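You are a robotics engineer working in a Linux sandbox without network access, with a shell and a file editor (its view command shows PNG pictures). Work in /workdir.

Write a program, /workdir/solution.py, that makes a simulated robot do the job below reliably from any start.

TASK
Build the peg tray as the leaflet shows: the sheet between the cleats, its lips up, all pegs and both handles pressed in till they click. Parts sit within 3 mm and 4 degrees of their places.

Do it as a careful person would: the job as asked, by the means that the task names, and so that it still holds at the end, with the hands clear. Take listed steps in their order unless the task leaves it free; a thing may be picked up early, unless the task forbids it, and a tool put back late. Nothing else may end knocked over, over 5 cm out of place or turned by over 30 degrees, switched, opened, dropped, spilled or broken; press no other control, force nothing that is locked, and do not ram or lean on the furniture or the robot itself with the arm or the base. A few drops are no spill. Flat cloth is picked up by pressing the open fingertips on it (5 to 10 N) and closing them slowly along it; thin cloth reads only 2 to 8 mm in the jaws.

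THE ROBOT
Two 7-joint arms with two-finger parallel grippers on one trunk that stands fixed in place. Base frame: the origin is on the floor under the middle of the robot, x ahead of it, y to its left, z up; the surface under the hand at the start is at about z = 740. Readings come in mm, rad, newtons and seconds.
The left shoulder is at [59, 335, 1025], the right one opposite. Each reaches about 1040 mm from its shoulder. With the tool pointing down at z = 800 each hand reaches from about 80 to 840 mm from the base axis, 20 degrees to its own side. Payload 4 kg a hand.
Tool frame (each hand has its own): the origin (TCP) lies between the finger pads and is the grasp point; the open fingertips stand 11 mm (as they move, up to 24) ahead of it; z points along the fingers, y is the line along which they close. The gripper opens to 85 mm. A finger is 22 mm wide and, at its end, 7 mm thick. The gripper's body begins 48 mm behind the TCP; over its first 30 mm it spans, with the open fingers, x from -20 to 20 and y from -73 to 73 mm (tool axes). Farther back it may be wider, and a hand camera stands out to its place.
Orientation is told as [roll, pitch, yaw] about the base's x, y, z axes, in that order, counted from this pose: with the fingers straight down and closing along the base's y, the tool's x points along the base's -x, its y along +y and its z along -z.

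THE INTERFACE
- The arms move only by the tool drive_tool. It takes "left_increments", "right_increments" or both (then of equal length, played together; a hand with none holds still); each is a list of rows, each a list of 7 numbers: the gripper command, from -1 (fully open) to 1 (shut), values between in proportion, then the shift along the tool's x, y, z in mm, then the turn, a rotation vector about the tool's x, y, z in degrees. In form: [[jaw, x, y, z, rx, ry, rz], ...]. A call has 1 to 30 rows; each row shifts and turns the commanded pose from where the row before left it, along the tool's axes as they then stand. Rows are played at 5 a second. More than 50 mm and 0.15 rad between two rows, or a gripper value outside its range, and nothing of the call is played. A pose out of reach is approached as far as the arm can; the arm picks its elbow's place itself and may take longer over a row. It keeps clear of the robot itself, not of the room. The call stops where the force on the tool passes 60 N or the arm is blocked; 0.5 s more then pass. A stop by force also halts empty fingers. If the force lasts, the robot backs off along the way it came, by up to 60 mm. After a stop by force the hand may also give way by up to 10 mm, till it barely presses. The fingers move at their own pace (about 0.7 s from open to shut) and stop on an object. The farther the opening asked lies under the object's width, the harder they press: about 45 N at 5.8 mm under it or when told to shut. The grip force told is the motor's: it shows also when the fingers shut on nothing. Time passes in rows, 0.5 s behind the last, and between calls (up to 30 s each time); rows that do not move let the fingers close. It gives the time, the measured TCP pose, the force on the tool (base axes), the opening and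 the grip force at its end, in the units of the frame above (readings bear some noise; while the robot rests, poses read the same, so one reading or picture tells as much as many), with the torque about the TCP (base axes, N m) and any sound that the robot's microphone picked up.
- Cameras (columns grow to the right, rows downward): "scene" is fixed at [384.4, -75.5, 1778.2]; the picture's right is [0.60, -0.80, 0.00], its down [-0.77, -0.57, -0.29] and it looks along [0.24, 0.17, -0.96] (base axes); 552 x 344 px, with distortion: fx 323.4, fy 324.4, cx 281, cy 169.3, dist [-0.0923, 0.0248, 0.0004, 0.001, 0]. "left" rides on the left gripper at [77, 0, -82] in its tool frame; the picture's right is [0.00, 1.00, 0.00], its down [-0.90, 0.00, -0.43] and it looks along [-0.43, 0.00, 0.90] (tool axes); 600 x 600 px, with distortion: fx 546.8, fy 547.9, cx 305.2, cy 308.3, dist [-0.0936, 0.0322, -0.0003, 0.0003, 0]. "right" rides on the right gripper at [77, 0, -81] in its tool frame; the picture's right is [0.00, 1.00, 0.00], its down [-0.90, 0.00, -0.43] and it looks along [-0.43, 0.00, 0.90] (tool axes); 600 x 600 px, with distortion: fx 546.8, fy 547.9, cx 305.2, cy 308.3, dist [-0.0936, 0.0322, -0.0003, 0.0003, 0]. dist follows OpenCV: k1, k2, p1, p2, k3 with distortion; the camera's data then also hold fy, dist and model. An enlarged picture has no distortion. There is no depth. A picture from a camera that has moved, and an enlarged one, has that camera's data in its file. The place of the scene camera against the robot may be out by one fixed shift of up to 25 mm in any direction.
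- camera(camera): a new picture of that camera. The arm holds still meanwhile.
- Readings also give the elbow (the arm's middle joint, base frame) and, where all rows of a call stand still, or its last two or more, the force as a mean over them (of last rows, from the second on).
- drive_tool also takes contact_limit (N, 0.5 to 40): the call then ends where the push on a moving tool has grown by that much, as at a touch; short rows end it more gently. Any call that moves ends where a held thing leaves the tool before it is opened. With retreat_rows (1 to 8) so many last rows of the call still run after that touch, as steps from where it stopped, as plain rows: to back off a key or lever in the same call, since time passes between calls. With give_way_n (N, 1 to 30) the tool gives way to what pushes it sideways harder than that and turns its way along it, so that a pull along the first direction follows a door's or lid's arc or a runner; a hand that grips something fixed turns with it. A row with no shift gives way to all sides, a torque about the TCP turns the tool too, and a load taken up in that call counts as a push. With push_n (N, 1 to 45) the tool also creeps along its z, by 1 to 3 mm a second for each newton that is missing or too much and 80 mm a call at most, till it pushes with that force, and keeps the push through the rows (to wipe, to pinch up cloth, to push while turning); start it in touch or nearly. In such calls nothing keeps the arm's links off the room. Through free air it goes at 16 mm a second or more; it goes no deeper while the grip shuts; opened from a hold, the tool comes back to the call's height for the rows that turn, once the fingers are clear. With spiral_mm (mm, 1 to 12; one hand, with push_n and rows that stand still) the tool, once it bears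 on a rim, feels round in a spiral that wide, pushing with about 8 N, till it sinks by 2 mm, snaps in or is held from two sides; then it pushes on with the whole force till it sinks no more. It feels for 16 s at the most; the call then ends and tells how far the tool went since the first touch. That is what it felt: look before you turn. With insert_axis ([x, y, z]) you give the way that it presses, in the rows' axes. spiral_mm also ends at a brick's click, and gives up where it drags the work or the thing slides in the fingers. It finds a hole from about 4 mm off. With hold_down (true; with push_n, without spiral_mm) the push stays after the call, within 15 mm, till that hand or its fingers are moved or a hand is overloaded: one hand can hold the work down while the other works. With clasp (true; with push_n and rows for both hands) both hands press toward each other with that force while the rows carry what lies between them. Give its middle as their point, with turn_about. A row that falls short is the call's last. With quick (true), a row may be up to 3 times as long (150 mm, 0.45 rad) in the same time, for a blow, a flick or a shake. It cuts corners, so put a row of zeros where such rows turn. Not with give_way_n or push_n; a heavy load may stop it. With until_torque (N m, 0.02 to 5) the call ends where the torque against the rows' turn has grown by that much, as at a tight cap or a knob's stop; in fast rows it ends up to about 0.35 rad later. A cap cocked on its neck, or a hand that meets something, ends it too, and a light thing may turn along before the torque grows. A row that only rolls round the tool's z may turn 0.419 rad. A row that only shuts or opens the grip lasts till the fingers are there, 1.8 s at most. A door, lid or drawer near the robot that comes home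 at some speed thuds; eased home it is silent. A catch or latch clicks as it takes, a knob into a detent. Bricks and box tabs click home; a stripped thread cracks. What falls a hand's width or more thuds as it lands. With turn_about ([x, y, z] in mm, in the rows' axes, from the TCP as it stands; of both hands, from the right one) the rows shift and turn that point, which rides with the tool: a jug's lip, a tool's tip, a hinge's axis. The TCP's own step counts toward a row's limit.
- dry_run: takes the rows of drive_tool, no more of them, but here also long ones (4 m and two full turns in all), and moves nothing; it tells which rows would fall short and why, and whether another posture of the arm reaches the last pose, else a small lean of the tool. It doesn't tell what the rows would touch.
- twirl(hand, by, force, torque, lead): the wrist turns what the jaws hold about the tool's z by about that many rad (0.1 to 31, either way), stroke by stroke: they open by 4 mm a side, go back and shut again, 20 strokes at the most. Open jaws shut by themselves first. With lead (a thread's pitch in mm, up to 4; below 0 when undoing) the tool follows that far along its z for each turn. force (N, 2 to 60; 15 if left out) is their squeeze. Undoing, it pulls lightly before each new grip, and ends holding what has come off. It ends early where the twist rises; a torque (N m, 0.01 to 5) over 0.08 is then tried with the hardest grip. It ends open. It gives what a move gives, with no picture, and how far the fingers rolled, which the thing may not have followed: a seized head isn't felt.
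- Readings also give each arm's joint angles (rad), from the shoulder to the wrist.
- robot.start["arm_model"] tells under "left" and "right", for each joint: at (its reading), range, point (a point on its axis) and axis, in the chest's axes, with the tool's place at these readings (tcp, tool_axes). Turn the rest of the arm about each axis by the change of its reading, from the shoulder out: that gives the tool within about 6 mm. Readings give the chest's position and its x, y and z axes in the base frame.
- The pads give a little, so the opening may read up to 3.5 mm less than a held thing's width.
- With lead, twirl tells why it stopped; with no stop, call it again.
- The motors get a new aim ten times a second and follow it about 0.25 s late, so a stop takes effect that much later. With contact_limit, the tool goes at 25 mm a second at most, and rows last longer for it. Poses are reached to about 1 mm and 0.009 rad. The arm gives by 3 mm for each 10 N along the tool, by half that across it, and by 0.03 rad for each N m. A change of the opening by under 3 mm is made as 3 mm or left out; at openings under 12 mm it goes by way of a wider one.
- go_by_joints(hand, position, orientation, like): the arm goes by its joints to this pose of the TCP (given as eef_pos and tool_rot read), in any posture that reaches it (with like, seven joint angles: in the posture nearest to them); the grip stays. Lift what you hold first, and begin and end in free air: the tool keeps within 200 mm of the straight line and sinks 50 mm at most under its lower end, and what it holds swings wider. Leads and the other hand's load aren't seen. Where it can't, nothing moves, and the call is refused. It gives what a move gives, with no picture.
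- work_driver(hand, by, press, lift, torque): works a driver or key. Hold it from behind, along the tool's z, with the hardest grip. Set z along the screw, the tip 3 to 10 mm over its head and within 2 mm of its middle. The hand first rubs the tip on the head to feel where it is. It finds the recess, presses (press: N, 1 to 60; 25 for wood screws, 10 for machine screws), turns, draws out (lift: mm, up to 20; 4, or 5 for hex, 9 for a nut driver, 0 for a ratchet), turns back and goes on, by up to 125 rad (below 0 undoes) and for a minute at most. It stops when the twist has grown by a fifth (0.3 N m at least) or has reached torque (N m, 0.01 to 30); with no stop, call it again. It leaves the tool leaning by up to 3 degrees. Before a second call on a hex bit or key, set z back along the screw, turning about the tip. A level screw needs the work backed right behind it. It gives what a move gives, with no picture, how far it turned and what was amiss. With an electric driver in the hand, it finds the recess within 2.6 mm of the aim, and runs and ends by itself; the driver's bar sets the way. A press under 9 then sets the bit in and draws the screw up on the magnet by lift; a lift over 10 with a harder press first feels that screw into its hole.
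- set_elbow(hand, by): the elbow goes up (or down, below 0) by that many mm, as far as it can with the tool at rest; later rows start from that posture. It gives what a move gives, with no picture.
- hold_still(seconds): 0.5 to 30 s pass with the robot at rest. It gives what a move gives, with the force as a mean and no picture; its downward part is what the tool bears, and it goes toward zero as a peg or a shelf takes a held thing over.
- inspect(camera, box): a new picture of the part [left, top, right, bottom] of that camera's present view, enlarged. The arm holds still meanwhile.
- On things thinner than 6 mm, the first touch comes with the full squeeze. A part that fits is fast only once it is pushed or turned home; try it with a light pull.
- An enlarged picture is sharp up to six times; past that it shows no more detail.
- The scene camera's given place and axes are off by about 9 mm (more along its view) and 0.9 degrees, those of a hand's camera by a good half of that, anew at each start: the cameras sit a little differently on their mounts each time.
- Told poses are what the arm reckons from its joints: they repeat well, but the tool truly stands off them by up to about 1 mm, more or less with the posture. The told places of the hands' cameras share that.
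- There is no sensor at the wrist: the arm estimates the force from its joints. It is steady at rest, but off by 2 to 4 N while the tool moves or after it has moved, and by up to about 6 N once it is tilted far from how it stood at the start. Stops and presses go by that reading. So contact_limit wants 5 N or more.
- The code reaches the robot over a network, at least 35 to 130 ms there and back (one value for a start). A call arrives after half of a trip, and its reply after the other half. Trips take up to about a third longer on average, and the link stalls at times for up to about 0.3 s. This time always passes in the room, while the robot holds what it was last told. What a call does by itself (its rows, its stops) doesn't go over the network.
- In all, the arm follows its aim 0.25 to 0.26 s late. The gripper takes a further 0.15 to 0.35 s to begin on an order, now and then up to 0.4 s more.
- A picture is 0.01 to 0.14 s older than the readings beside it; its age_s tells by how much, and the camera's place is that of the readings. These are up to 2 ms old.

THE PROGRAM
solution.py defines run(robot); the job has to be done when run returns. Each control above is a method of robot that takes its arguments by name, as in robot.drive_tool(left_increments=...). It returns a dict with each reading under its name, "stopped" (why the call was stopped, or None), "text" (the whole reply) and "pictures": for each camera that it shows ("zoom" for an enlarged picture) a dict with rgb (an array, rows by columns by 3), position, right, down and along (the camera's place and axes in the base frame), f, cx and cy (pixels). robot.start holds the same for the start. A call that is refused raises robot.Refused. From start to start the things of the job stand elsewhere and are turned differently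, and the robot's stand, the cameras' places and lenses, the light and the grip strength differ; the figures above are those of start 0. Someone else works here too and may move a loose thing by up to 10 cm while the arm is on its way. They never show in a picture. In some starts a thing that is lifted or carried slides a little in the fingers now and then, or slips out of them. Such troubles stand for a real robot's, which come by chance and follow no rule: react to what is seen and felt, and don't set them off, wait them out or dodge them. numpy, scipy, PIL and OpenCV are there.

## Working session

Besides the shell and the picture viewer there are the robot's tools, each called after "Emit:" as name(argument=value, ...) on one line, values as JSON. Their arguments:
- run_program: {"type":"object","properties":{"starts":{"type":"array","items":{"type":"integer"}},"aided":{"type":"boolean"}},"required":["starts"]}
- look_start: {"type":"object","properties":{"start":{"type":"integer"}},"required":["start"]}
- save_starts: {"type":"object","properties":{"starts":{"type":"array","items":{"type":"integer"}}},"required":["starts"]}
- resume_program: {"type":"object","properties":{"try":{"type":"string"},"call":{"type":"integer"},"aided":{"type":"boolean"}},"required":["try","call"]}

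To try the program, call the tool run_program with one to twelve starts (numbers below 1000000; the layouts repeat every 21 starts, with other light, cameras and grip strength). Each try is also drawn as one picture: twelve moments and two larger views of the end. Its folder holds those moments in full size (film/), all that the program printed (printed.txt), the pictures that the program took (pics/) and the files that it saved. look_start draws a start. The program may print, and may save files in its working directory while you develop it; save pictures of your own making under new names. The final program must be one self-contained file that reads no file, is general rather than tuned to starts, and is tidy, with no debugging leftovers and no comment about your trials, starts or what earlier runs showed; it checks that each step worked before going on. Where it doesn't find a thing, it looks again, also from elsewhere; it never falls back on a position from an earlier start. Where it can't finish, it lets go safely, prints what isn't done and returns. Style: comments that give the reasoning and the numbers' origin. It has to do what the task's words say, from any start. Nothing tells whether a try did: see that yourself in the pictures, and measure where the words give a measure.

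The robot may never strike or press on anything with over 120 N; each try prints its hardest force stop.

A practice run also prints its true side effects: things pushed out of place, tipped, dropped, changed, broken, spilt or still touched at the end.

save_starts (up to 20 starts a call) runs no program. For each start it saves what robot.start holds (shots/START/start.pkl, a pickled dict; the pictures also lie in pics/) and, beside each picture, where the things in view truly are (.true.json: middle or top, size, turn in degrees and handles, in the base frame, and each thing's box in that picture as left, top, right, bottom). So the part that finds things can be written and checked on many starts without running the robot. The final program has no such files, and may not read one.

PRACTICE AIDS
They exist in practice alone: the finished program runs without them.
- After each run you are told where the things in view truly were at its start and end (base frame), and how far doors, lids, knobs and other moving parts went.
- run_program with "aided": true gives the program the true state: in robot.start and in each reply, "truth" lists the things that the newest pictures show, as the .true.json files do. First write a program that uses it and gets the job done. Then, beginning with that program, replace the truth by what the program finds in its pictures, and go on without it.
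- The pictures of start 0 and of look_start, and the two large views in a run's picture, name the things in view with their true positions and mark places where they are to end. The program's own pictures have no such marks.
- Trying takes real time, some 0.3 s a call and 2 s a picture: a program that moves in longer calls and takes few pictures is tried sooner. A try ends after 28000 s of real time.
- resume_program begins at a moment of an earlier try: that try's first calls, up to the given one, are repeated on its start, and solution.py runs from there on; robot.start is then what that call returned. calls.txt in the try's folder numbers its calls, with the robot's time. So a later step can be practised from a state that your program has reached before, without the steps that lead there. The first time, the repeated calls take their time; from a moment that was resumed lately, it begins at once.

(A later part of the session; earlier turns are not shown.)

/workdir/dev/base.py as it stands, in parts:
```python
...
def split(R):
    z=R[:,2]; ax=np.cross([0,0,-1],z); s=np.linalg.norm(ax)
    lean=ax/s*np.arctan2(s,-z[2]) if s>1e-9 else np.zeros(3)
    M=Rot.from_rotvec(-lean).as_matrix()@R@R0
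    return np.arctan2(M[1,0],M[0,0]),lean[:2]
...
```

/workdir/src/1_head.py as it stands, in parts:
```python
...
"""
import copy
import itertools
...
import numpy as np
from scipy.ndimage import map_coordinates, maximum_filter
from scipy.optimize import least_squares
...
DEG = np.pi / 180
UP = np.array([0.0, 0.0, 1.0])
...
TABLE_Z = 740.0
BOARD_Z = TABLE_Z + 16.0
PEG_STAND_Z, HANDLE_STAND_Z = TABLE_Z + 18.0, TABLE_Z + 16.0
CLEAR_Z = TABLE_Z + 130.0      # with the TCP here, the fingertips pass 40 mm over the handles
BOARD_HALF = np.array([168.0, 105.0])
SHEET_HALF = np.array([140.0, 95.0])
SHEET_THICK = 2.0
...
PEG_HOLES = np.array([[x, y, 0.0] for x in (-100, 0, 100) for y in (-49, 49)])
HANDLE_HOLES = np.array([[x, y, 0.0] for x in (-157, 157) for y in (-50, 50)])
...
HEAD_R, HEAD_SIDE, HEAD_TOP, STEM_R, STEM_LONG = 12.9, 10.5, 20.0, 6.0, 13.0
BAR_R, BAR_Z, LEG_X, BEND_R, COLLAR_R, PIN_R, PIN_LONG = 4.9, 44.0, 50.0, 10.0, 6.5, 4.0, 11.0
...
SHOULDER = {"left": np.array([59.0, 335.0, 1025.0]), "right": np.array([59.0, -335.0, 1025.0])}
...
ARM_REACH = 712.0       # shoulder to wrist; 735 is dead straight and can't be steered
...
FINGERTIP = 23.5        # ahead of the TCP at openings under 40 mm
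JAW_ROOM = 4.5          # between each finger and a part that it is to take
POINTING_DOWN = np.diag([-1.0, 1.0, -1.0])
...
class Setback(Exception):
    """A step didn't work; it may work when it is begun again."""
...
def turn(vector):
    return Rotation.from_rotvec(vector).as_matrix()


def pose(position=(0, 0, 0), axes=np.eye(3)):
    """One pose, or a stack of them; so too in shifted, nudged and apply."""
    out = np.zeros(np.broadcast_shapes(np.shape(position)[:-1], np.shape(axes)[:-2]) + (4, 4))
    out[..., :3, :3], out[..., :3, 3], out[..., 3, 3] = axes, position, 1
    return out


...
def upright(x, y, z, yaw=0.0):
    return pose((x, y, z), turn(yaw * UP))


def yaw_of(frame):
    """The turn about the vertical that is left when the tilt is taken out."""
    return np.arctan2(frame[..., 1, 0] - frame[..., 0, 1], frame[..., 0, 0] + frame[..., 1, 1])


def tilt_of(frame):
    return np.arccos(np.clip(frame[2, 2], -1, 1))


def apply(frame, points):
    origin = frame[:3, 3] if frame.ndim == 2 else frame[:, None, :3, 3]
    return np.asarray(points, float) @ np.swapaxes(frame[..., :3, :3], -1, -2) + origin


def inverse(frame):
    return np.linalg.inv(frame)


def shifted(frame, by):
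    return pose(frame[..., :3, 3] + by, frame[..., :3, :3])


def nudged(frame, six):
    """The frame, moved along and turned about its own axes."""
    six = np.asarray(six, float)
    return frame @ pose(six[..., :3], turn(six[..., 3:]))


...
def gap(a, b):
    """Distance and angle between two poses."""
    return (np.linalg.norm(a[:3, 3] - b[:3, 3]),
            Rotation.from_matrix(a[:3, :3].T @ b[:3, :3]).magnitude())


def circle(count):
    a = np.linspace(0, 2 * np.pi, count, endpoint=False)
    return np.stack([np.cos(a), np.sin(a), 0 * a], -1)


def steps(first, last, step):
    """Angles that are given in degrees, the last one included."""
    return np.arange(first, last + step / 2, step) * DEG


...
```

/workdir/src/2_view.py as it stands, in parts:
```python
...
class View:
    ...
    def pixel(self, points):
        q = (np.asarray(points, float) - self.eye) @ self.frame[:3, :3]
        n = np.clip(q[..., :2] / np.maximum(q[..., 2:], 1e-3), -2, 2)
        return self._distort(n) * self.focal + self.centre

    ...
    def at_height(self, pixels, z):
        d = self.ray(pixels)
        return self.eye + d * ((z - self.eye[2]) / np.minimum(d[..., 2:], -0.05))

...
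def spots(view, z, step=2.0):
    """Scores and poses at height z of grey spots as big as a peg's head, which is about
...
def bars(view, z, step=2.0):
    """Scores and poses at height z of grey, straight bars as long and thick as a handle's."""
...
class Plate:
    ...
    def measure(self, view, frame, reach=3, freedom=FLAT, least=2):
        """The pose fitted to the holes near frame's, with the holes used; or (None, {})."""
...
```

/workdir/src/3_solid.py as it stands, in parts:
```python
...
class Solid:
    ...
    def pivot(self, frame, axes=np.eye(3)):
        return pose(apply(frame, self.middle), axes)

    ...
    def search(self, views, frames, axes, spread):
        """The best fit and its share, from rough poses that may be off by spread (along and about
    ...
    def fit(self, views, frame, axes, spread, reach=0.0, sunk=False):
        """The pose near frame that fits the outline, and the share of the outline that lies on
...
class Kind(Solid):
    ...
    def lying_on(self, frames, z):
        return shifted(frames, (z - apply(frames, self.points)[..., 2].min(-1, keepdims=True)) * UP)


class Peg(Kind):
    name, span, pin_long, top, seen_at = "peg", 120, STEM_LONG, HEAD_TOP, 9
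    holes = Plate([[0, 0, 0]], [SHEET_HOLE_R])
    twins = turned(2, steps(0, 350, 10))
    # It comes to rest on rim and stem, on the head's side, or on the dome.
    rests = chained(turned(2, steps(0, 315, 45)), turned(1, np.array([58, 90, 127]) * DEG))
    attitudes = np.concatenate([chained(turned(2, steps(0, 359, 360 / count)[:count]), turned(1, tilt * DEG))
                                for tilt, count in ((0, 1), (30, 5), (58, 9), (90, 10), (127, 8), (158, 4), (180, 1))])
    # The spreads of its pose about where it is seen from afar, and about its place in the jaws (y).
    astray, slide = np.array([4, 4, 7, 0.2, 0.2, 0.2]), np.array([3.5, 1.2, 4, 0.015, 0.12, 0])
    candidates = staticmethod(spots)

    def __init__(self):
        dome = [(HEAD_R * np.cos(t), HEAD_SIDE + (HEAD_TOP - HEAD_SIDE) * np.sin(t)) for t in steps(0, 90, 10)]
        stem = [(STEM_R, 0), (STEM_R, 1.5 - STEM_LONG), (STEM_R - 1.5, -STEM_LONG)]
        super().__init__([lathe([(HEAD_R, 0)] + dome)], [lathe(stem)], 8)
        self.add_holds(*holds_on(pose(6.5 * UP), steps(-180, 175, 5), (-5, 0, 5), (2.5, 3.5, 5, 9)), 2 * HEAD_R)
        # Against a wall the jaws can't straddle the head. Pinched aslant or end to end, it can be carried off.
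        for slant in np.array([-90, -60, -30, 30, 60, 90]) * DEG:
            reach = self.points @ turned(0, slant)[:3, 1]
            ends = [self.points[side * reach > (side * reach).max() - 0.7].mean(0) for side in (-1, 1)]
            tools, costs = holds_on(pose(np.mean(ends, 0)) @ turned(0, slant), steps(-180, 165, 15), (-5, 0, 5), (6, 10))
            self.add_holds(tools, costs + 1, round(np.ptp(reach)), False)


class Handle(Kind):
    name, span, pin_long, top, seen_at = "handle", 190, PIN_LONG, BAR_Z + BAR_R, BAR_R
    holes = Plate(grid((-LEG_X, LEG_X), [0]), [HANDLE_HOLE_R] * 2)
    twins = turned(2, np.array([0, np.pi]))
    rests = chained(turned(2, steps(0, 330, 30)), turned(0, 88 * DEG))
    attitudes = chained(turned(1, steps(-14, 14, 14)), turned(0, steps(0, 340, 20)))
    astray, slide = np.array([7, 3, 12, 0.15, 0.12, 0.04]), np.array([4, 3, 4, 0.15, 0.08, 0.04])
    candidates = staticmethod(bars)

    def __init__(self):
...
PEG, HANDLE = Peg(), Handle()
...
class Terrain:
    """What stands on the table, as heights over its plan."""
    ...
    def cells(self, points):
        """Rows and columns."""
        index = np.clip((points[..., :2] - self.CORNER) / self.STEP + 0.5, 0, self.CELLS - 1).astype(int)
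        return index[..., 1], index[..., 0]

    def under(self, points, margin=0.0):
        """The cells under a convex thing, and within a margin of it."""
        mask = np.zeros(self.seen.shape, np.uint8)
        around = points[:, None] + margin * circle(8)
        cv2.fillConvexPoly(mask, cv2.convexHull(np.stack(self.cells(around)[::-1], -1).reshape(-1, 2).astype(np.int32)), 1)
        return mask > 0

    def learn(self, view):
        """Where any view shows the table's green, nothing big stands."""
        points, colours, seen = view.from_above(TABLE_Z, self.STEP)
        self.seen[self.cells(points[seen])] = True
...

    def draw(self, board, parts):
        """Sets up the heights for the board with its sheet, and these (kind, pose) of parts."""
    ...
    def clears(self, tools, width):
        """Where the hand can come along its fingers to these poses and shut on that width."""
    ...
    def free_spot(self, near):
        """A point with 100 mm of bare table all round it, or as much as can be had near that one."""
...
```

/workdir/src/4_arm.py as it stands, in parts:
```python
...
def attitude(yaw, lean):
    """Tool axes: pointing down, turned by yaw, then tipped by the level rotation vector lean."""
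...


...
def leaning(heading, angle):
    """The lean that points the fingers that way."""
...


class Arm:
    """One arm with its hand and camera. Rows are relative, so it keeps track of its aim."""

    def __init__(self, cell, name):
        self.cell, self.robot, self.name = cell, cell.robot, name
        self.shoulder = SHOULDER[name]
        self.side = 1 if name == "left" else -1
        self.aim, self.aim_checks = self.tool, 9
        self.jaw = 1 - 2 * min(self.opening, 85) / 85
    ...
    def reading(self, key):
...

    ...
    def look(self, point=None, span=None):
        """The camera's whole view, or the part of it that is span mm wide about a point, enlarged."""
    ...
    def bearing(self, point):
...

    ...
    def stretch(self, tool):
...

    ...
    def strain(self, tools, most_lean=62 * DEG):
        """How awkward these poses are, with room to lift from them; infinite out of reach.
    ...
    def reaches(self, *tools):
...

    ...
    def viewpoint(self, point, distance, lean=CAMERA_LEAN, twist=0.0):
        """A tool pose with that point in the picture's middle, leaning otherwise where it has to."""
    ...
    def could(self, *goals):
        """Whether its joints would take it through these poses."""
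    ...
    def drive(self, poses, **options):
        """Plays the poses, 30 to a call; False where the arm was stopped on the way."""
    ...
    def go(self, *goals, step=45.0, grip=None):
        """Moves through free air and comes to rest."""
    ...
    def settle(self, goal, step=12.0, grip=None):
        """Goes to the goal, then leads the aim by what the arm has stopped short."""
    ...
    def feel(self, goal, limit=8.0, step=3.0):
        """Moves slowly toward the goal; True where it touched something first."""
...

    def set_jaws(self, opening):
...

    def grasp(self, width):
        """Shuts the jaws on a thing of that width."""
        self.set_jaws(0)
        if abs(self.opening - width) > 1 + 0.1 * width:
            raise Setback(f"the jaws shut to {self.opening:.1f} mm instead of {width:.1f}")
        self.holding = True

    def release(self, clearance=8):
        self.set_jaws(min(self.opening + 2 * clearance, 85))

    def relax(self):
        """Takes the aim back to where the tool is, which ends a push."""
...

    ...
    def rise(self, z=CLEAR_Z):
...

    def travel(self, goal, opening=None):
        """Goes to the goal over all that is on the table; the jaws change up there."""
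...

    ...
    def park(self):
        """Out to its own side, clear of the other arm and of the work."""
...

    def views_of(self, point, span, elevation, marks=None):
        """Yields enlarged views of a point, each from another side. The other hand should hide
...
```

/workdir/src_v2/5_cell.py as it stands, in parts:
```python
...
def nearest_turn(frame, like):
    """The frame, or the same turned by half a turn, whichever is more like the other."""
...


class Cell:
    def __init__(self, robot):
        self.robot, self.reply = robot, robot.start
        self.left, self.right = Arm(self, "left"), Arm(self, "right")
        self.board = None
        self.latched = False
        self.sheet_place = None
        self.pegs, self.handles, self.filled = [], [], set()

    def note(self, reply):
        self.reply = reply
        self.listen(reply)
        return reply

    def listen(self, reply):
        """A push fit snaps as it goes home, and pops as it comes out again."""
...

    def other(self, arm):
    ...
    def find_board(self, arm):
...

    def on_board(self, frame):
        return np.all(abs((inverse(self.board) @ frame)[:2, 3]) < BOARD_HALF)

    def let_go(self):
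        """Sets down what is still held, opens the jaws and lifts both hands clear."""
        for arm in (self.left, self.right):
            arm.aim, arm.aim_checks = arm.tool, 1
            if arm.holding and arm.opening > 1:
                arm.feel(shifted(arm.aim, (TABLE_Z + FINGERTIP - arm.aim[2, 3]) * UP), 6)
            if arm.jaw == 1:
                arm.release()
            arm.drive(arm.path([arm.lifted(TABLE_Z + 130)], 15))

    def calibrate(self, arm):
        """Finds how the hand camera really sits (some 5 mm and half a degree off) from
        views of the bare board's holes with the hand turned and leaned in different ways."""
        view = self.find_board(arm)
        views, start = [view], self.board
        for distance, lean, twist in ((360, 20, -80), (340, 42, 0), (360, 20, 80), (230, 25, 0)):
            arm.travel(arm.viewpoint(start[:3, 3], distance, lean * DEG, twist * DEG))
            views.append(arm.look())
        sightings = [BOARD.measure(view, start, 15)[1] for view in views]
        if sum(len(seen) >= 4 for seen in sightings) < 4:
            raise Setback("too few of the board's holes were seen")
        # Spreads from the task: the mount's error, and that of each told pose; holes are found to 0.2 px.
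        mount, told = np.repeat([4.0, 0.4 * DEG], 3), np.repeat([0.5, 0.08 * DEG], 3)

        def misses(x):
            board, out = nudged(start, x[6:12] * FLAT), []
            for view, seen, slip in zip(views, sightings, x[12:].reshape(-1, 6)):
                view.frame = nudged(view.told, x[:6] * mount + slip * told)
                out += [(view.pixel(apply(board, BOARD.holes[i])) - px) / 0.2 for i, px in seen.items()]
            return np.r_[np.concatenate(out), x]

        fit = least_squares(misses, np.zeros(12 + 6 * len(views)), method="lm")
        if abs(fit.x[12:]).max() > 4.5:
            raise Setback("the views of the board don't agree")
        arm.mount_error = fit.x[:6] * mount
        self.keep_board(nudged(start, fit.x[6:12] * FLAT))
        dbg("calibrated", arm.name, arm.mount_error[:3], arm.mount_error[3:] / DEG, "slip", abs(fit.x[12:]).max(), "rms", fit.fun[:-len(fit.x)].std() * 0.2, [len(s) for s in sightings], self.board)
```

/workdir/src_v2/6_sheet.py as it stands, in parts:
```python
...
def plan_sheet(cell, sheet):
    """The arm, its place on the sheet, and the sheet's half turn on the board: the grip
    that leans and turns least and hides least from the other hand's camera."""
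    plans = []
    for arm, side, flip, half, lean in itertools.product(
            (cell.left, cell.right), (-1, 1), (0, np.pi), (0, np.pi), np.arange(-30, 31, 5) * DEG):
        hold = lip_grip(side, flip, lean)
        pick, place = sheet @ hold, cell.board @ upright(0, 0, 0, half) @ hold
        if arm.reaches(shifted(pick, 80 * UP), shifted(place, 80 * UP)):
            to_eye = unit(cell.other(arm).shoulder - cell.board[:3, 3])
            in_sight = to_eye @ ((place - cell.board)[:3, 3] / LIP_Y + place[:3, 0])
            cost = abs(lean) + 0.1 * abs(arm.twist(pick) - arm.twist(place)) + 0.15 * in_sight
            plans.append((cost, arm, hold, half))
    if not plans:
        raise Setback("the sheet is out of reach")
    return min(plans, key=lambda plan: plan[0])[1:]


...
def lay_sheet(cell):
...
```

```bash
cd /workdir; python3 - <<'E'
s=open('src/3_solid.py').read()
s=s.replace("(-5, 0, 5), (2.5, 3.5, 5, 9)), 2 * HEAD_R)","(-5, 0, 5), (3, 4, 5.7, 9)), 2 * HEAD_R)")
open('src/3_solid.py','w').write(s)
s=open('src/6_sheet.py').read()
s=s.replace("np.arange(-30, 31, 5) * DEG","steps(-30, 30, 5)").replace("shifted(pick, 80 * UP), shifted(place, 80 * UP)","shifted(pick, 50 * UP), shifted(place, 50 * UP)")
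open('src/6_sheet.py','w').write(s)
s=open('src/5_cell.py').read()
s=s.replace('''        self.left, self.right = Arm(self, "left"), Arm(self, "right")
        self.board = None
        self.latched = False
        self.sheet_place = None
        self.pegs, self.handles, self.filled = [], [], set()

    def note(self, reply):
        self.reply = reply
        self.listen(reply)
        return reply
''','''        self.arms = self.left, self.right = Arm(self, "left"), Arm(self, "right")
        self.board = self.sheet_place = self.stands_place = None
        self.latched = False
        self.terrain = Terrain()
        self.stock = {PEG: [], HANDLE: []}      # poses of the parts that are still in their stands
        self.mounted = []                       # kinds and places on the board of those that have clicked

    def note(self, reply):
        self.reply = reply
        self.listen(reply)
        for arm in self.arms:
            if arm.holding and arm.opening < 1:
                arm.holding = False
                raise Setback("it slipped out of the jaws")
        return reply
''')
a=s.index('    def on_board('); b=s.index('    def calibrate')
s=s[:a]+'''    def parts(self):
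        """Kinds and poses of all parts that are where they belong."""
        return ([(kind, frame) for kind, frames in self.stock.items() for frame in frames]
                + [(kind, self.board @ place) for kind, place in self.mounted])

    def survey(self, arm, point):
        """A view from straight above, which also brings the terrain up to date."""
        self.other(arm).park()
        arm.travel(arm.viewpoint(np.r_[point[:2], TABLE_Z], 420), opening=85)
        view = arm.look()
        self.terrain.learn(view)
        self.terrain.draw(self.board, self.parts())
        return view

    def steady(self):
        """After a setback the aims are taken anew from the readings."""
        for arm in self.arms:
            arm.aim, arm.aim_checks = arm.tool, 1

    def let_go(self):
        """Sets down what is still held, opens the jaws and lifts both hands clear."""
        self.steady()
        for arm in self.arms:
            if arm.holding:
                arm.feel(shifted(arm.aim, (TABLE_Z - arm.aim[2, 3]) * UP), 6)
            if arm.jaw == 1:
                arm.release()
                arm.go(backed(arm.aim, 40), step=15)
            arm.rise()

'''+s[b:]
open('src/5_cell.py','w').write(s)
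s=open('src/4_arm.py').read()
s=s.replace('''class Arm:''','''def backed(tool, by):
    """The tool, drawn back along its fingers."""
    return nudged(tool, -by * np.eye(6)[2])


class Arm:''')
s=s.replace("    def release(self, clearance=8):\n        self.set_jaws(min(self.opening + 2 * clearance, 85))","    def release(self, clearance=JAW_ROOM):\n        self.set_jaws(min(self.opening + 2 * clearance, 85))")
open('src/4_arm.py','w').write(s)
s=open('src/6_sheet.py').read()
s=s.replace("    arm.release()\n","    arm.release(8)\n")
open('src/6_sheet.py','w').write(s)
E
cat > src/7_parts.py <<'E'


# ---------------------------------------------------------------- finding pegs and handles

LEVEL = np.eye(3)
ON_TOP = np.array([9, 9, 0, 0, 0, 0.2])     # the spread of a part that stands in its stand


def pegs_in(view):
    fits = [PEG.fit([view], upright(*spot[:2, 3], PEG_STAND_Z), LEVEL, ON_TOP, 4, True)
            for score, spot in spots(view, PEG_STAND_Z + HEAD_SIDE) if score > 0.7]
    return [frame for frame, share in fits if share > 0.6]


def handles_in(view):
    """Bars are also found on the leaflet and along the sheet's lips, but only
    the handles stand side by side, 70 mm apart."""
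    for a, b in itertools.combinations([bar for _, bar in bars(view, HANDLE_STAND_Z + BAR_Z)], 2):
        off = inverse(a) @ nearest_turn(b, a)
        if abs(off[0, 3]) < 14 and abs(abs(off[1, 3]) - 70) < 6 and abs(yaw_of(off)) < 7 * DEG:
            return [HANDLE.fit([view], shifted(f, -BAR_Z * UP), LEVEL, ON_TOP, 8, True)[0] for f in (a, b)]
    return []


def take_stock(cell):
    """Finds the parts in their stands. Those nearest to the board are used first."""
    cell.terrain.learn(cell.find_board(cell.left))
    for point in cell.places(cell.right, cell.board[:3, 3] + [0, -300, 0]):
        view = cell.survey(cell.right, point)
        for kind, finder in ((PEG, pegs_in), (HANDLE, handles_in)):
            found = [f for f in finder(view) if not cell.terrain.under(apply(cell.board, BOARD_CORNERS))[cell.terrain.cells(f[:3, 3])]]
            if len(found) > len(cell.stock[kind]):
                cell.stock[kind] = sorted(found, key=lambda f: np.linalg.norm((f - cell.board)[:3, 3]))
        if len(cell.stock[PEG]) >= 6 and cell.stock[HANDLE]:
            break
    else:
        raise Setback("not all parts are to be seen")
    dbg("found", *[f for _, f in cell.parts()])
    # A stand with its lugs reaches up to 40 mm beyond its parts.
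    for kind, frames in cell.stock.items():
        cell.terrain.stands |= cell.terrain.under(apply(np.array(frames), kind.points).reshape(-1, 3), 36)
    cell.stands_place = np.mean([frame[:3, 3] for _, frame in cell.parts()], 0)


def is_known(cell, point, within):
    """Whether a part that is where it belongs comes that near to the point, as seen from above."""
    return any(np.linalg.norm(apply(frame, np.linspace(*kind.holes.holes[[0, -1]], 20))[:, :2] - point[:2], axis=1).min() < within
               for kind, frame in cell.parts())


def study(cell, kind, hint):
    """The pose of a part that lies anyhow about that pose of its middle, and the fit's share."""
    point = hint[:3, 3]
    arm = min(cell.arms, key=lambda arm: np.linalg.norm(point - arm.shoulder))
    cell.other(arm).park()
    arm.travel(arm.viewpoint(point, 300), opening=85)
    views = [arm.look(point, kind.span), *itertools.islice(arm.views_of(point, kind.span, 45 * DEG), 2)]
    for spread in (kind.astray, 0.4 * kind.astray):
        frame, share = kind.search(views, hint @ kind.attitudes @ pose(-kind.middle), hint[:3, :3], spread)
        hint = kind.pivot(frame, hint[:3, :3])
    # It rests on what is under it, and that height is known better than the pictures tell it.
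    points = apply(frame, kind.points)
    gaps = points[:, 2] - cell.terrain.height[cell.terrain.cells(points)]
    gaps = gaps[abs(gaps) < 2.5]
    dbg("studied", kind.name, frame, "tilt", tilt_of(frame) / DEG, "share", share, "gap", gaps.min() if len(gaps) else None); stray_truth(cell, kind, frame, views)
    return shifted(frame, -gaps.min() * UP) if len(gaps) else frame, share


def find_stray(cell, kind):
    """Seeks a part that is neither in its stand nor on its seat, all over the table."""
    cell.left.park()
    cell.right.park()
    cell.note(cell.robot.hold_still(seconds=10))     # a peg rolls for that long
    views = [cell.survey(cell.right, cell.stands_place + [0, y, 0]) for y in (30, -200)]
    views += [cell.survey(cell.left, cell.board[:3, 3] + [x, y, 0]) for x, y in ((0, 330), (-80, 0))]
    views.append(cell.find_board(cell.left))
    terrain, hints = cell.terrain, []
    terrain.draw(cell.board, cell.parts())
    for view in views:
        for score, hint in kind.candidates(view, BOARD_Z + kind.seen_at):
            # Each is moved along the line of sight down to where there is room for it.
            ground = minimum_filter(terrain.height, 7)[terrain.cells(hint[:3, 3])]
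            hint[:3, 3] = view.at_height(view.pixel(hint[:3, 3]), min(ground, PEG_STAND_Z) + kind.seen_at)
            if not terrain.barred[terrain.cells(hint[:3, 3])] and not is_known(cell, hint[:3, 3], 18):
                hints.append((score, hint))
    fits, tried = [(None, 0.0)], []
    dbg("hints", *[x for h in sorted(hints, key=lambda h: -h[0])[:8] for x in h])
    for _, hint in sorted(hints, key=lambda h: -h[0]):
        if len(tried) < 6 and fits[-1][1] < kind.sure and all(gap(hint, other)[0] > 18 for other in tried):
            tried.append(hint)
            frame, share = study(cell, kind, hint)
            fits.append((frame, 0.0 if is_known(cell, apply(frame, kind.middle), 10) else share))
    frame, share = max(fits, key=lambda fit: fit[1])
    if share < kind.sure - 0.15:
        raise Setback("it isn't to be seen")
    return frame


# ---------------------------------------------------------------- planning

def rate(cell, kind, frame):
    """For each arm and hold: the strain of holding the part there, and which of its like poses has it."""
    frames = frame @ kind.twins
    tools = frames[:, None] @ kind.holds
    costs, downward = np.full((2, *tools.shape[:2]), np.inf), tools[..., 2, 2] < -0.4
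    costs[:, downward] = [arm.strain(tools[downward]) for arm in cell.arms]
    for width in np.unique(kind.widths):
        some = np.isfinite(costs).any(0) & (kind.widths == width)
        costs[:, some] += np.where(cell.terrain.clears(tools[some], width), 0, np.inf)
    return costs.min(1), frames, costs.argmin(1)


def way(arm, kind, hold, start, goal):
    """The tool's poses for carrying a part over all else. A peg that falls rolls far,
    so it isn't carried along the table's front edge."""
    z = CLEAR_Z - 55 + max(np.linalg.norm(apply(inverse(hold), kind.points), axis=1).max(), 55)
    ends = [arm.above(tool, z) for tool in (start, goal)]
    inland = shifted(ends[0], [max(INLAND_X - start[0, 3], 0), 0, 0])
    inland = shifted(inland, (ends[1] - inland)[:3, 3] * [0, 0.3, 0])
    return [ends[0], *([arm.above(inland, z)] if start[0, 3] < INLAND_X else []), ends[1]]


def plan(cell, kind, part, seat, astray):
    """The next move toward the seat: the arm, the hold's number, the part's pose and its goal, and
    whether that is the seat. A part that lies badly is first laid down better, twice if need be."""
    stops = [seat]
    if astray:
        for near in (cell.board[1, 3] + 330, cell.stands_place[1] - 160):
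            spot = cell.terrain.free_spot([INLAND_X, near])
            stops += list(kind.lying_on(pose(spot) @ kind.rests, TABLE_Z))
    taken, parts, part_twin = rate(cell, kind, part)
    put, goals, goal_twin = (np.array(column) for column in zip(*(rate(cell, kind, stop) for stop in stops)))
    put += kind.costs
    put[0, :, ~kind.true] = np.inf
    rest = np.r_[0, np.full(len(stops) - 1, np.inf)]     # the cost from each stop on to the seat
    for _ in range(2):
        onward = (put + rest[:, None, None]).min(0)
        rest[1:] = 1.5 + (put[1:] - kind.costs + onward).min((1, 2))
    costs = taken + put + rest[:, None, None]
    for _ in range(20):
        stop, side, k = np.unravel_index(costs.argmin(), costs.shape)
        if np.isinf(costs.min()):
            break
        arm, hold = cell.arms[side], kind.holds[k]
        start, goal = parts[part_twin[side, k]], goals[stop, goal_twin[stop, side, k]]
        up, *over = way(arm, kind, hold, start @ hold, goal @ hold)
        if arm.could(arm.above(backed(start @ hold, 40), CLEAR_Z), backed(start @ hold, 40), start @ hold, up, *over, goal @ hold):
            dbg("plan", arm.name, "stop", stop, "cost", costs.min(), "true", kind.true[k], "hold", hold, "pick", start @ hold, "put", goal @ hold, "goal tilt", tilt_of(goal) / DEG)
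            return arm, k, start, goal, stop == 0
        dbg("NOT-COULD", arm.name, start @ hold, goal @ hold)
        alike = (kind.holds[:, :3, :3] * hold[:3, :3]).sum((1, 2)) > 1 + 2 * np.cos(13 * DEG)
        costs[slice(1) if stop == 0 else slice(1, None), side, alike] = np.inf
    raise Setback("it can't be reached")


# ---------------------------------------------------------------- handling

def pick(arm, kind, part, k, sunk):
    """Takes the part in that hold; gives its pose in the tool."""
    middle = apply(part, kind.middle)
    arm.travel(arm.viewpoint(middle, 250), opening=85)
    part, share = kind.fit([arm.look(middle, kind.span)], part, LEVEL, ON_TOP * [1, 1, 1, 1, 1, kind is HANDLE], 4 if sunk else 2, sunk)
    dbg("refit", part, share)
    if share < 0.35:
        raise Setback("it isn't where it was")
    tool = part @ kind.holds[k]
    arm.travel(backed(tool, 40), opening=kind.widths[k] + 2 * JAW_ROOM)
    arm.settle(backed(tool, 18))
    if arm.feel(backed(arm.aim, -18), 7):
        show(arm, "TOUCHED")
        arm.drive([backed(arm.tool, 1)] * 2)
    if gap(arm.tool, tool)[0] > 3.5:
        raise Setback("the fingers came down on something")
    arm.drive([arm.aim] * 2)
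    grip = inverse(arm.tool) @ part
    grip[1, 3] = inverse(kind.holds[k])[1, 3]       # the jaws centre it
    arm.grasp(kind.widths[k], 2 if kind.true[k] else 8)
    return grip


def carry(arm, kind, grip, goal):
    arm.go(shifted(arm.aim, 18 * UP), step=6)
    arm.go(*way(arm, kind, inverse(grip), arm.aim, goal @ inverse(grip)), step=30)


def leave(arm):
    arm.release()
    arm.go(backed(arm.aim, 40), step=15)


def set_down(arm, kind, grip, goal):
    """Lays the part down there, till it is felt to touch."""
    carry(arm, kind, grip, goal)
    arm.go(shifted(goal @ inverse(grip), 22 * UP), step=15)
    arm.feel(shifted(arm.aim, -28 * UP), 6, 2)
    arm.relax()
    leave(arm)


def watch(arm, kind, grip, seat):
    """The part may have slid in the jaws, so the other hand looks at it and at its holes from
    two sides. Gives grip and seat as seen; what the two arms differ by is the same in both."""
    eye, held, views = arm.cell.other(arm), arm.tool @ grip, []
    rims = (kind.holes.holes[:, None] + 7 * circle(12)).reshape(-1, 3)
    pins = np.concatenate(kind.pins)
    marks = np.r_[apply(seat, rims), apply(held, np.r_[pins[::len(pins) // 16], kind.points[::len(kind.points) // 40]])]
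    for view in eye.views_of(apply(seat, (kind.pin_long + kind.top / 2) * UP), kind.span, 33 * DEG, marks):
        seen = kind.holes.measure(view, seat, 8, least=len(kind.holes.holes))[0]
        if seen is None:
            dbg("NOHOLE")
            continue
        if views:
            view.frame = seat @ inverse(seen) @ view.frame
        else:
            seat = seen
        views.append(view)
        if len(views) == 2:
            break
    if not views:
        raise Setback("the holes aren't where they were")
    for spread in (kind.slide, 2.5 * kind.slide):
        found, share = kind.search(views, [held], held[:3, :3], spread)
        dbg("watched", len(views), "share", share, "in seat", inverse(seat) @ found, "slid", inverse(held) @ found, "SLID" if gap(found, held)[0] > 4 or gap(found, held)[1] > 3 * DEG else ""); watch_truth(arm, kind, found, seat, views)
        if share > 0.45:
            return inverse(arm.tool) @ found, seat
    dbg("UNSEEN")
    return grip, seat


def press(arm, height, limit, rest, place):
    """Lowers the aim in steps of some 4 N till a click, that force, or a slide in the jaws.
    Under load the arm swerves, which would cock a handle and drag the board; so each step
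    also leads the tool back over its place and yields to what pushes it sideways."""
    cell = arm.cell
    for _ in range(24):
        force = arm.force - rest
        if cell.latched or force[2] > limit or height() < -2.5:
            break
        aside = 0.6 * (place - arm.tool[:3, 3]) + 0.2 * force * (force[2] > 3)
        arm.drive([shifted(arm.aim, aside * [1, 1, 0] - 3 * UP)] * 3)
        LOG.append("%.1f/%.0f,%.0f,%.0f%s" % (height(), *arm.force, "*" * cell.latched))


def aligned(arm, kind, grip, seat, height):
    """The tool pose that has the pins' ends that high over their holes, and the part as upright
    as the arm's reach allows; what is left of its tilt, the holes take out."""
    ends = pose(-kind.pin_long * UP)
    goal = shifted(seat, height * UP)
    tilt = Rotation.from_matrix((inverse(goal) @ arm.tool @ grip)[:3, :3]).as_rotvec() * [1, 1, 0]
    for share in (0, 0.25, 0.5, 0.75, 1):
        tool = goal @ pose(axes=turn(share * tilt)) @ inverse(grip @ ends)
        if arm.stretch(tool) < ARM_REACH + 12:
            break
    return tool


def insert(arm, kind, grip, seat, limit, grope):
    """Pushes the held part into its seat; True where its pins went in by more than their bevel."""
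    def height():
        return (arm.tool @ grip)[2, 3] - seat[2, 3]

    above = aligned(arm, kind, grip, seat, 3)
    arm.settle(above)
    LOG.clear(); held_truth(arm, grip)
    rest, place = arm.force, above[:3, 3]
    press(arm, height, 8, rest, place)
    if grope and height() > kind.pin_long - 3:
        arm.drive([arm.aim] * 2, push_n=10, spiral_mm=3, insert_axis=(-UP @ arm.tool[:3, :3]).tolist())
        show(arm, "SPIRAL")
        place = arm.tool[:3, 3]
    inside = height() < kind.pin_long - 3
    if inside:
        pinch = apply(inverse(grip), FINGERTIP * UP)
        press(arm, height, limit, rest, place + apply(seat, pinch) - apply(above @ grip, pinch))
    dbg("pressed", arm.cell.latched, " ".join(LOG), "at", inverse(seat) @ arm.tool @ grip)
    arm.relax()
    return inside


def seat_part(arm, kind, grip, seat, askew):
    """Puts the held part in its holes and presses it. Without a click it is drawn out and looked
    at again; when it goes in for the second time, it is left there for the fingertips."""
    cell, entries = arm.cell, 0
    # Held by one leg, a handle can't be pressed straight.
    firm = abs(apply(inverse(grip), FINGERTIP * UP)[0]) < LEG_X / 2
    carry(arm, kind, grip, seat)
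    for attempt in range(5):
        arm.go(aligned(arm, kind, grip, seat, 14), step=15)
        believed, (grip, seat) = grip, watch(arm, kind, grip, seat)
        if attempt < 2 and gap(grip, believed)[1] > 5 * DEG:
            continue
        entries += insert(arm, kind, grip, shifted(seat, -0.7 * askew), 24 if firm else 9, attempt > 0)
        if cell.latched or entries > firm or arm.feel(shifted(arm.aim, 14 * UP), 10):
            leave(arm)
            return
    raise Setback("it didn't find its holes")


def tamp(cell, kind, seat):
    """Presses a part home with the shut fingertips. Their lowest edge lies level,
    and across a handle's bar, so that the push is straight down."""
    top, plans = apply(seat, kind.top * UP), []
    for arm, lean, aside, twist in itertools.product(cell.arms, steps(10, 50, 4), steps(-45, 45, 15), (-1, 1)):
        heading = arm.bearing(top) + aside
        axes = attitude(heading + twist * np.pi / 2, leaning(heading, lean))
        tool = pose(top - axes @ [0, -7 * np.sign(axes[2, 1]), FINGERTIP], axes)
        if arm.reaches(tool) and (kind is PEG or abs(axes[:, 0] @ seat[:3, 0]) < np.cos(30 * DEG)):
            plans.append((lean + 0.1 * abs(aside), arm, tool))
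    if not plans:
        raise Setback("it can't be reached")
    _, arm, tool = min(plans, key=lambda plan: plan[0])

    def height():
        return arm.tool[2, 3] - tool[2, 3]

    cell.other(arm).park()
    arm.travel(shifted(tool, 40 * UP), opening=0)
    arm.settle(shifted(tool, 16 * UP))
    LOG.clear()
    rest = arm.force
    press(arm, height, 38, rest, tool[:3, 3])
    # A part that was home already can't click again, but it bears the whole push down there.
    cell.latched |= abs(height()) < (1.8 if kind is PEG else 0.5) and (arm.force - rest)[2] > 38
    dbg("TAMPED", arm.name, tool, cell.latched, " ".join(LOG))
    arm.relax()
    arm.go(shifted(arm.aim, 30 * UP), step=15)


class Errand:
    """One part on its way to its place on the board, with what is known of it between tries."""

    def __init__(self, cell, kind, place):
        self.cell, self.kind, self.place = cell, kind, place
        self.astray = self.tamped = cell.latched = False

    def sight_seat(self):
        """The seat, and how far the sheet's hole is off the board's there."""
        view = self.cell.find_board(self.cell.left)
        self.cell.terrain.draw(self.cell.board, self.cell.parts())
        seat = self.cell.board @ self.place
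        hole = PEG.holes.measure(view, seat, least=1)[0] if self.kind is PEG else None
        return seat, np.zeros(3) if hole is None else (hole - seat)[:3, 3]

    def press_home(self):
        self.tamped = True
        tamp(self.cell, self.kind, self.sight_seat()[0])

    def advance(self):
        """Gets the part a step on; True once it has clicked."""
        cell, kind = self.cell, self.kind
        if cell.latched:
            return True
        part = find_stray(cell, kind) if self.astray else cell.stock[kind].pop(0)
        sunk, self.astray = not self.astray, True
        seat, askew = self.sight_seat()
        off = inverse(seat) @ part
        if np.linalg.norm(off[:2, 3]) < 4 and tilt_of(off) < 12 * DEG and not self.tamped:
            self.press_home()
            return cell.latched
        for arm in cell.arms:
            arm.park()
        arm, k, part, goal, last = plan(cell, kind, part, seat, not sunk)
        grip = pick(arm, kind, part, k, sunk)
        self.tamped = False
        try:
            if last:
                seat_part(arm, kind, grip, shifted(goal, askew), askew)
            else:
                set_down(arm, kind, grip, goal)
        except Setback:
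            if arm.holding and not cell.latched:
                cell.steady()
                set_down(arm, kind, grip, part)
            raise
        cell.other(arm).park()
        if last and not cell.latched:
            self.press_home()
        return cell.latched
E
python3 - <<'E'
s=open('/workdir/src/3_solid.py').read()
s=s.replace('name, span, pin_long, top, seen_at = "peg", 120, STEM_LONG, HEAD_TOP, 9','name, span, pin_long, top, seen_at, sure = "peg", 120, STEM_LONG, HEAD_TOP, 12, 0.7')
s=s.replace('name, span, pin_long, top, seen_at = "handle", 190, PIN_LONG, BAR_Z + BAR_R, BAR_R','name, span, pin_long, top, seen_at, sure = "handle", 190, PIN_LONG, BAR_Z + BAR_R, 15, 0.55')
open('/workdir/src/3_solid.py','w').write(s)
s=open('/workdir/src/1_head.py').read()
s=s.replace("import map_coordinates, maximum_filter","import map_coordinates, maximum_filter, minimum_filter")
s=s.replace("BOARD_HALF = np.array([168.0, 105.0])","INLAND_X = 660.0               # 190 mm from the table's front edge\nBOARD_HALF = np.array([168.0, 105.0])\nBOARD_CORNERS = np.array([[x, y, 0.0] for x in (-168, 168) for y in (-105, 105)])")
open('/workdir/src/1_head.py','w').write(s)
s=open('/workdir/src/4_arm.py').read()
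s=s.replace('''    def grasp(self, width):
        """Shuts the jaws on a thing of that width."""
        self.set_jaws(0)
        if abs(self.opening - width) > 1 + 0.1 * width:''','''    def grasp(self, width, tolerance=1.2):
        """Shuts the jaws on a thing of that width."""
        self.set_jaws(0)
        if abs(self.opening - width) > tolerance:''')
open('/workdir/src/4_arm.py','w').write(s)
E
cat > src/9_run.py <<'E'


# ---------------------------------------------------------------- the whole job

def persist(cell, name, tries, step):
    """Does a step, and begins it again after a setback or while it gives False; False where it can't be done."""
    for _ in range(tries):
        try:
            if step() is not False:
                return True
        except (Setback, cell.robot.Refused) as why:
            print(f"{name}: {why}")
            dbg("SETBACK", name, why, cell.robot.n); cell.robot.camera(camera="scene")
            for _ in range(3):
                with contextlib.suppress(Setback, cell.robot.Refused):
                    cell.let_go()
                    break
    print(f"not done: {name}")
    return False


def prepare(cell):
    if not all(persist(cell, f"{arm.name} camera", 3, lambda: cell.calibrate(arm)) for arm in cell.arms[::-1]):
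        return False
    import pickle; c=cell; pickle.dump((c.board,c.left.mount,c.right.mount,c.left.mount_error,c.right.mount_error),open('state.pkl','wb'))
    cell.sheet_place = cell.board[:3, 3] + [20, 350, 0]
    return persist(cell, "sheet", 7, lambda: lay_sheet(cell))


def mount_parts(cell):
    dbg("CALL", cell.robot.n)
    if not persist(cell, "finding the parts", 2, lambda: take_stock(cell)):
        return False
    far = 1 if (cell.board[:3, 3] - SHOULDER["right"]) @ cell.board[:3, 0] > 0 else -1
    places = [(PEG, pose(hole + SHEET_THICK * UP)) for hole in PEG_HOLES]
    places += [(HANDLE, upright(end * HANDLE_HOLES[-1, 0], 0, 0, np.pi / 2)) for end in (far, -far)]
    for number, (kind, place) in enumerate(places, 1):
        dbg("PART", number, cell.robot.n, cell.reply["time_s"])
        if persist(cell, f"part {number} of 8, a {kind.name}", 10, Errand(cell, kind, place).advance):
            cell.mounted.append((kind, place))
    return len(cell.mounted) == len(places)


def run(robot):
    robot = Spy(robot)
    cell = Cell(robot)
    done = prepare(cell) and mount_parts(cell)
    for arm in cell.arms:
        persist(cell, f"parking the {arm.name} arm", 2, arm.park)
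    print("The tray is built." if done else "The tray isn't finished.")
    dbg("DONE", done, cell.reply["time_s"])
E
sed -i 's/^import copy$/import contextlib/' src/1_head.py
cat > dev/dbg.py <<'E'
np.set_printoptions(precision=2,suppress=True,linewidth=200)
def dbg(*a):
    def f(x):
        if isinstance(x,np.ndarray) and x.shape==(4,4):
            down=x[2,2]<0 and abs(np.linalg.norm(x[:3,3]))>0
            return '<%s y%.1f t%.1f>'%(np.round(x[:3,3],1),yaw_of(x[:3,:3]@POINTING_DOWN if down else x)/DEG,min(tilt_of(x),np.pi-tilt_of(x))/DEG)
        if isinstance(x,float): return '%.2f'%x
        return str(x)
    print(*map(f,a),file=open('log.txt','a'))
def show(arm,t=''):
    r=arm.cell.reply
    dbg('  ',t,arm.name[0],r['time_s'],arm.tool,'aim-err',arm.tool[:3,3]-arm.aim[:3,3],'F',arm.reading('contact_force'),'o',arm.opening,[l[:400] for l in r['text'].split('\n') if not l.startswith(('left_','right_','chest','time_s')) and 'joints allow' not in l] or '')
def nearest_truth(cell,kind,frame):
    c=apply(frame,[0,0,3.5 if kind is PEG else 19]); T=[t for t in cell.robot.last_truth if kind.name in t['name']]
    if not T: return None,c
    return min(T,key=lambda t:np.linalg.norm(np.array(t['centre'])-c)),c
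def keep(tag,**d):
    import pickle
    keep.n=getattr(keep,'n',0)+1
    d['views']=[dict(rgb=v.rgb.astype(np.uint8),frame=v.frame,focal=v.focal,centre=v.centre,lens=v.lens,hands=v.hands) for v in d['views']]
    pickle.dump(d,open('%s%02d.pkl'%(tag,keep.n),'wb')); return keep.n
def stray_truth(cell,kind,frame,views):
    t,c=nearest_truth(cell,kind,frame); n=keep('stray',kind=kind.name,frame=frame,views=views,truth=t)
    if t: d=np.array(t['centre'])-c; dbg('   #%d true-found'%n,d,'tilt',t['tilt'],'WRONG' if np.linalg.norm(d)>2.5 or abs(t['tilt']-tilt_of(frame)/DEG)>6 else '')
def watch_truth(arm,kind,found,seat,views):
    cell=arm.cell; t,c=nearest_truth(cell,kind,found); n=keep('watch',kind=kind.name,frame=found,seat=seat,tool=arm.tool,views=views,truth=t)
    if t: d=np.array(t['centre'])-c; dbg('   #%d true-found'%n,d,'tilt',t['tilt'],tilt_of(found)/DEG,'WRONG' if np.linalg.norm(d)>3.2 or abs(t['tilt']-tilt_of(found)/DEG)>2.5 else '')
def held_truth(arm,grip): pass

class Spy:
    def __init__(s,r): s.__dict__.update(r=r,n=0,last_truth=[],known={})
    def __setattr__(s,k,v): setattr(s.r,k,v)
    def __getattr__(s,k):
        f=getattr(s.r,k)
        if not callable(f) or isinstance(f,type): return f
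        def g(**a):
            s.__dict__['n']+=1; r=f(**a)
            for l in r['text'].split('\n'):
                if ('heard' in l and l!='heard: snap') or l.startswith('stopped') and 'contact_limit' not in a: dbg('      NOTE [%d %s %s]'%(s.n,k,r.get('time_s')),l[:300])
            if k in('camera','inspect'):
                s.__dict__['last_truth']=r.get('truth',[])
                for t in s.last_truth:
                    if 'peg' in t['name'] or 'handle' in t['name']: continue
                    o=s.known.get(t['name']); c=np.array(t['centre']); s.known[t['name']]=c
                    if o is not None and np.linalg.norm(c-o)>6 and ('sheet' not in t['name'] or c[2]<752): dbg('      MOVED [%d]'%s.n,t['name'],o,c,t['yaw'])
            return r
        return g
LOG=[]
E
dev/mk.sh; time python3 -c "
exec(open('dev/lib.py').read())
print(len(PEG.holds),len(HANDLE.holds),np.unique(PEG.widths),len(PEG.attitudes),len(HANDLE.attitudes),len(PEG.points),len(HANDLE.points))"
```

```text
1728 21052 [25.8 29.  33. ] 38 54 224 4736
real	0m1.190s
user	0m0.997s
sys	0m0.275s
```

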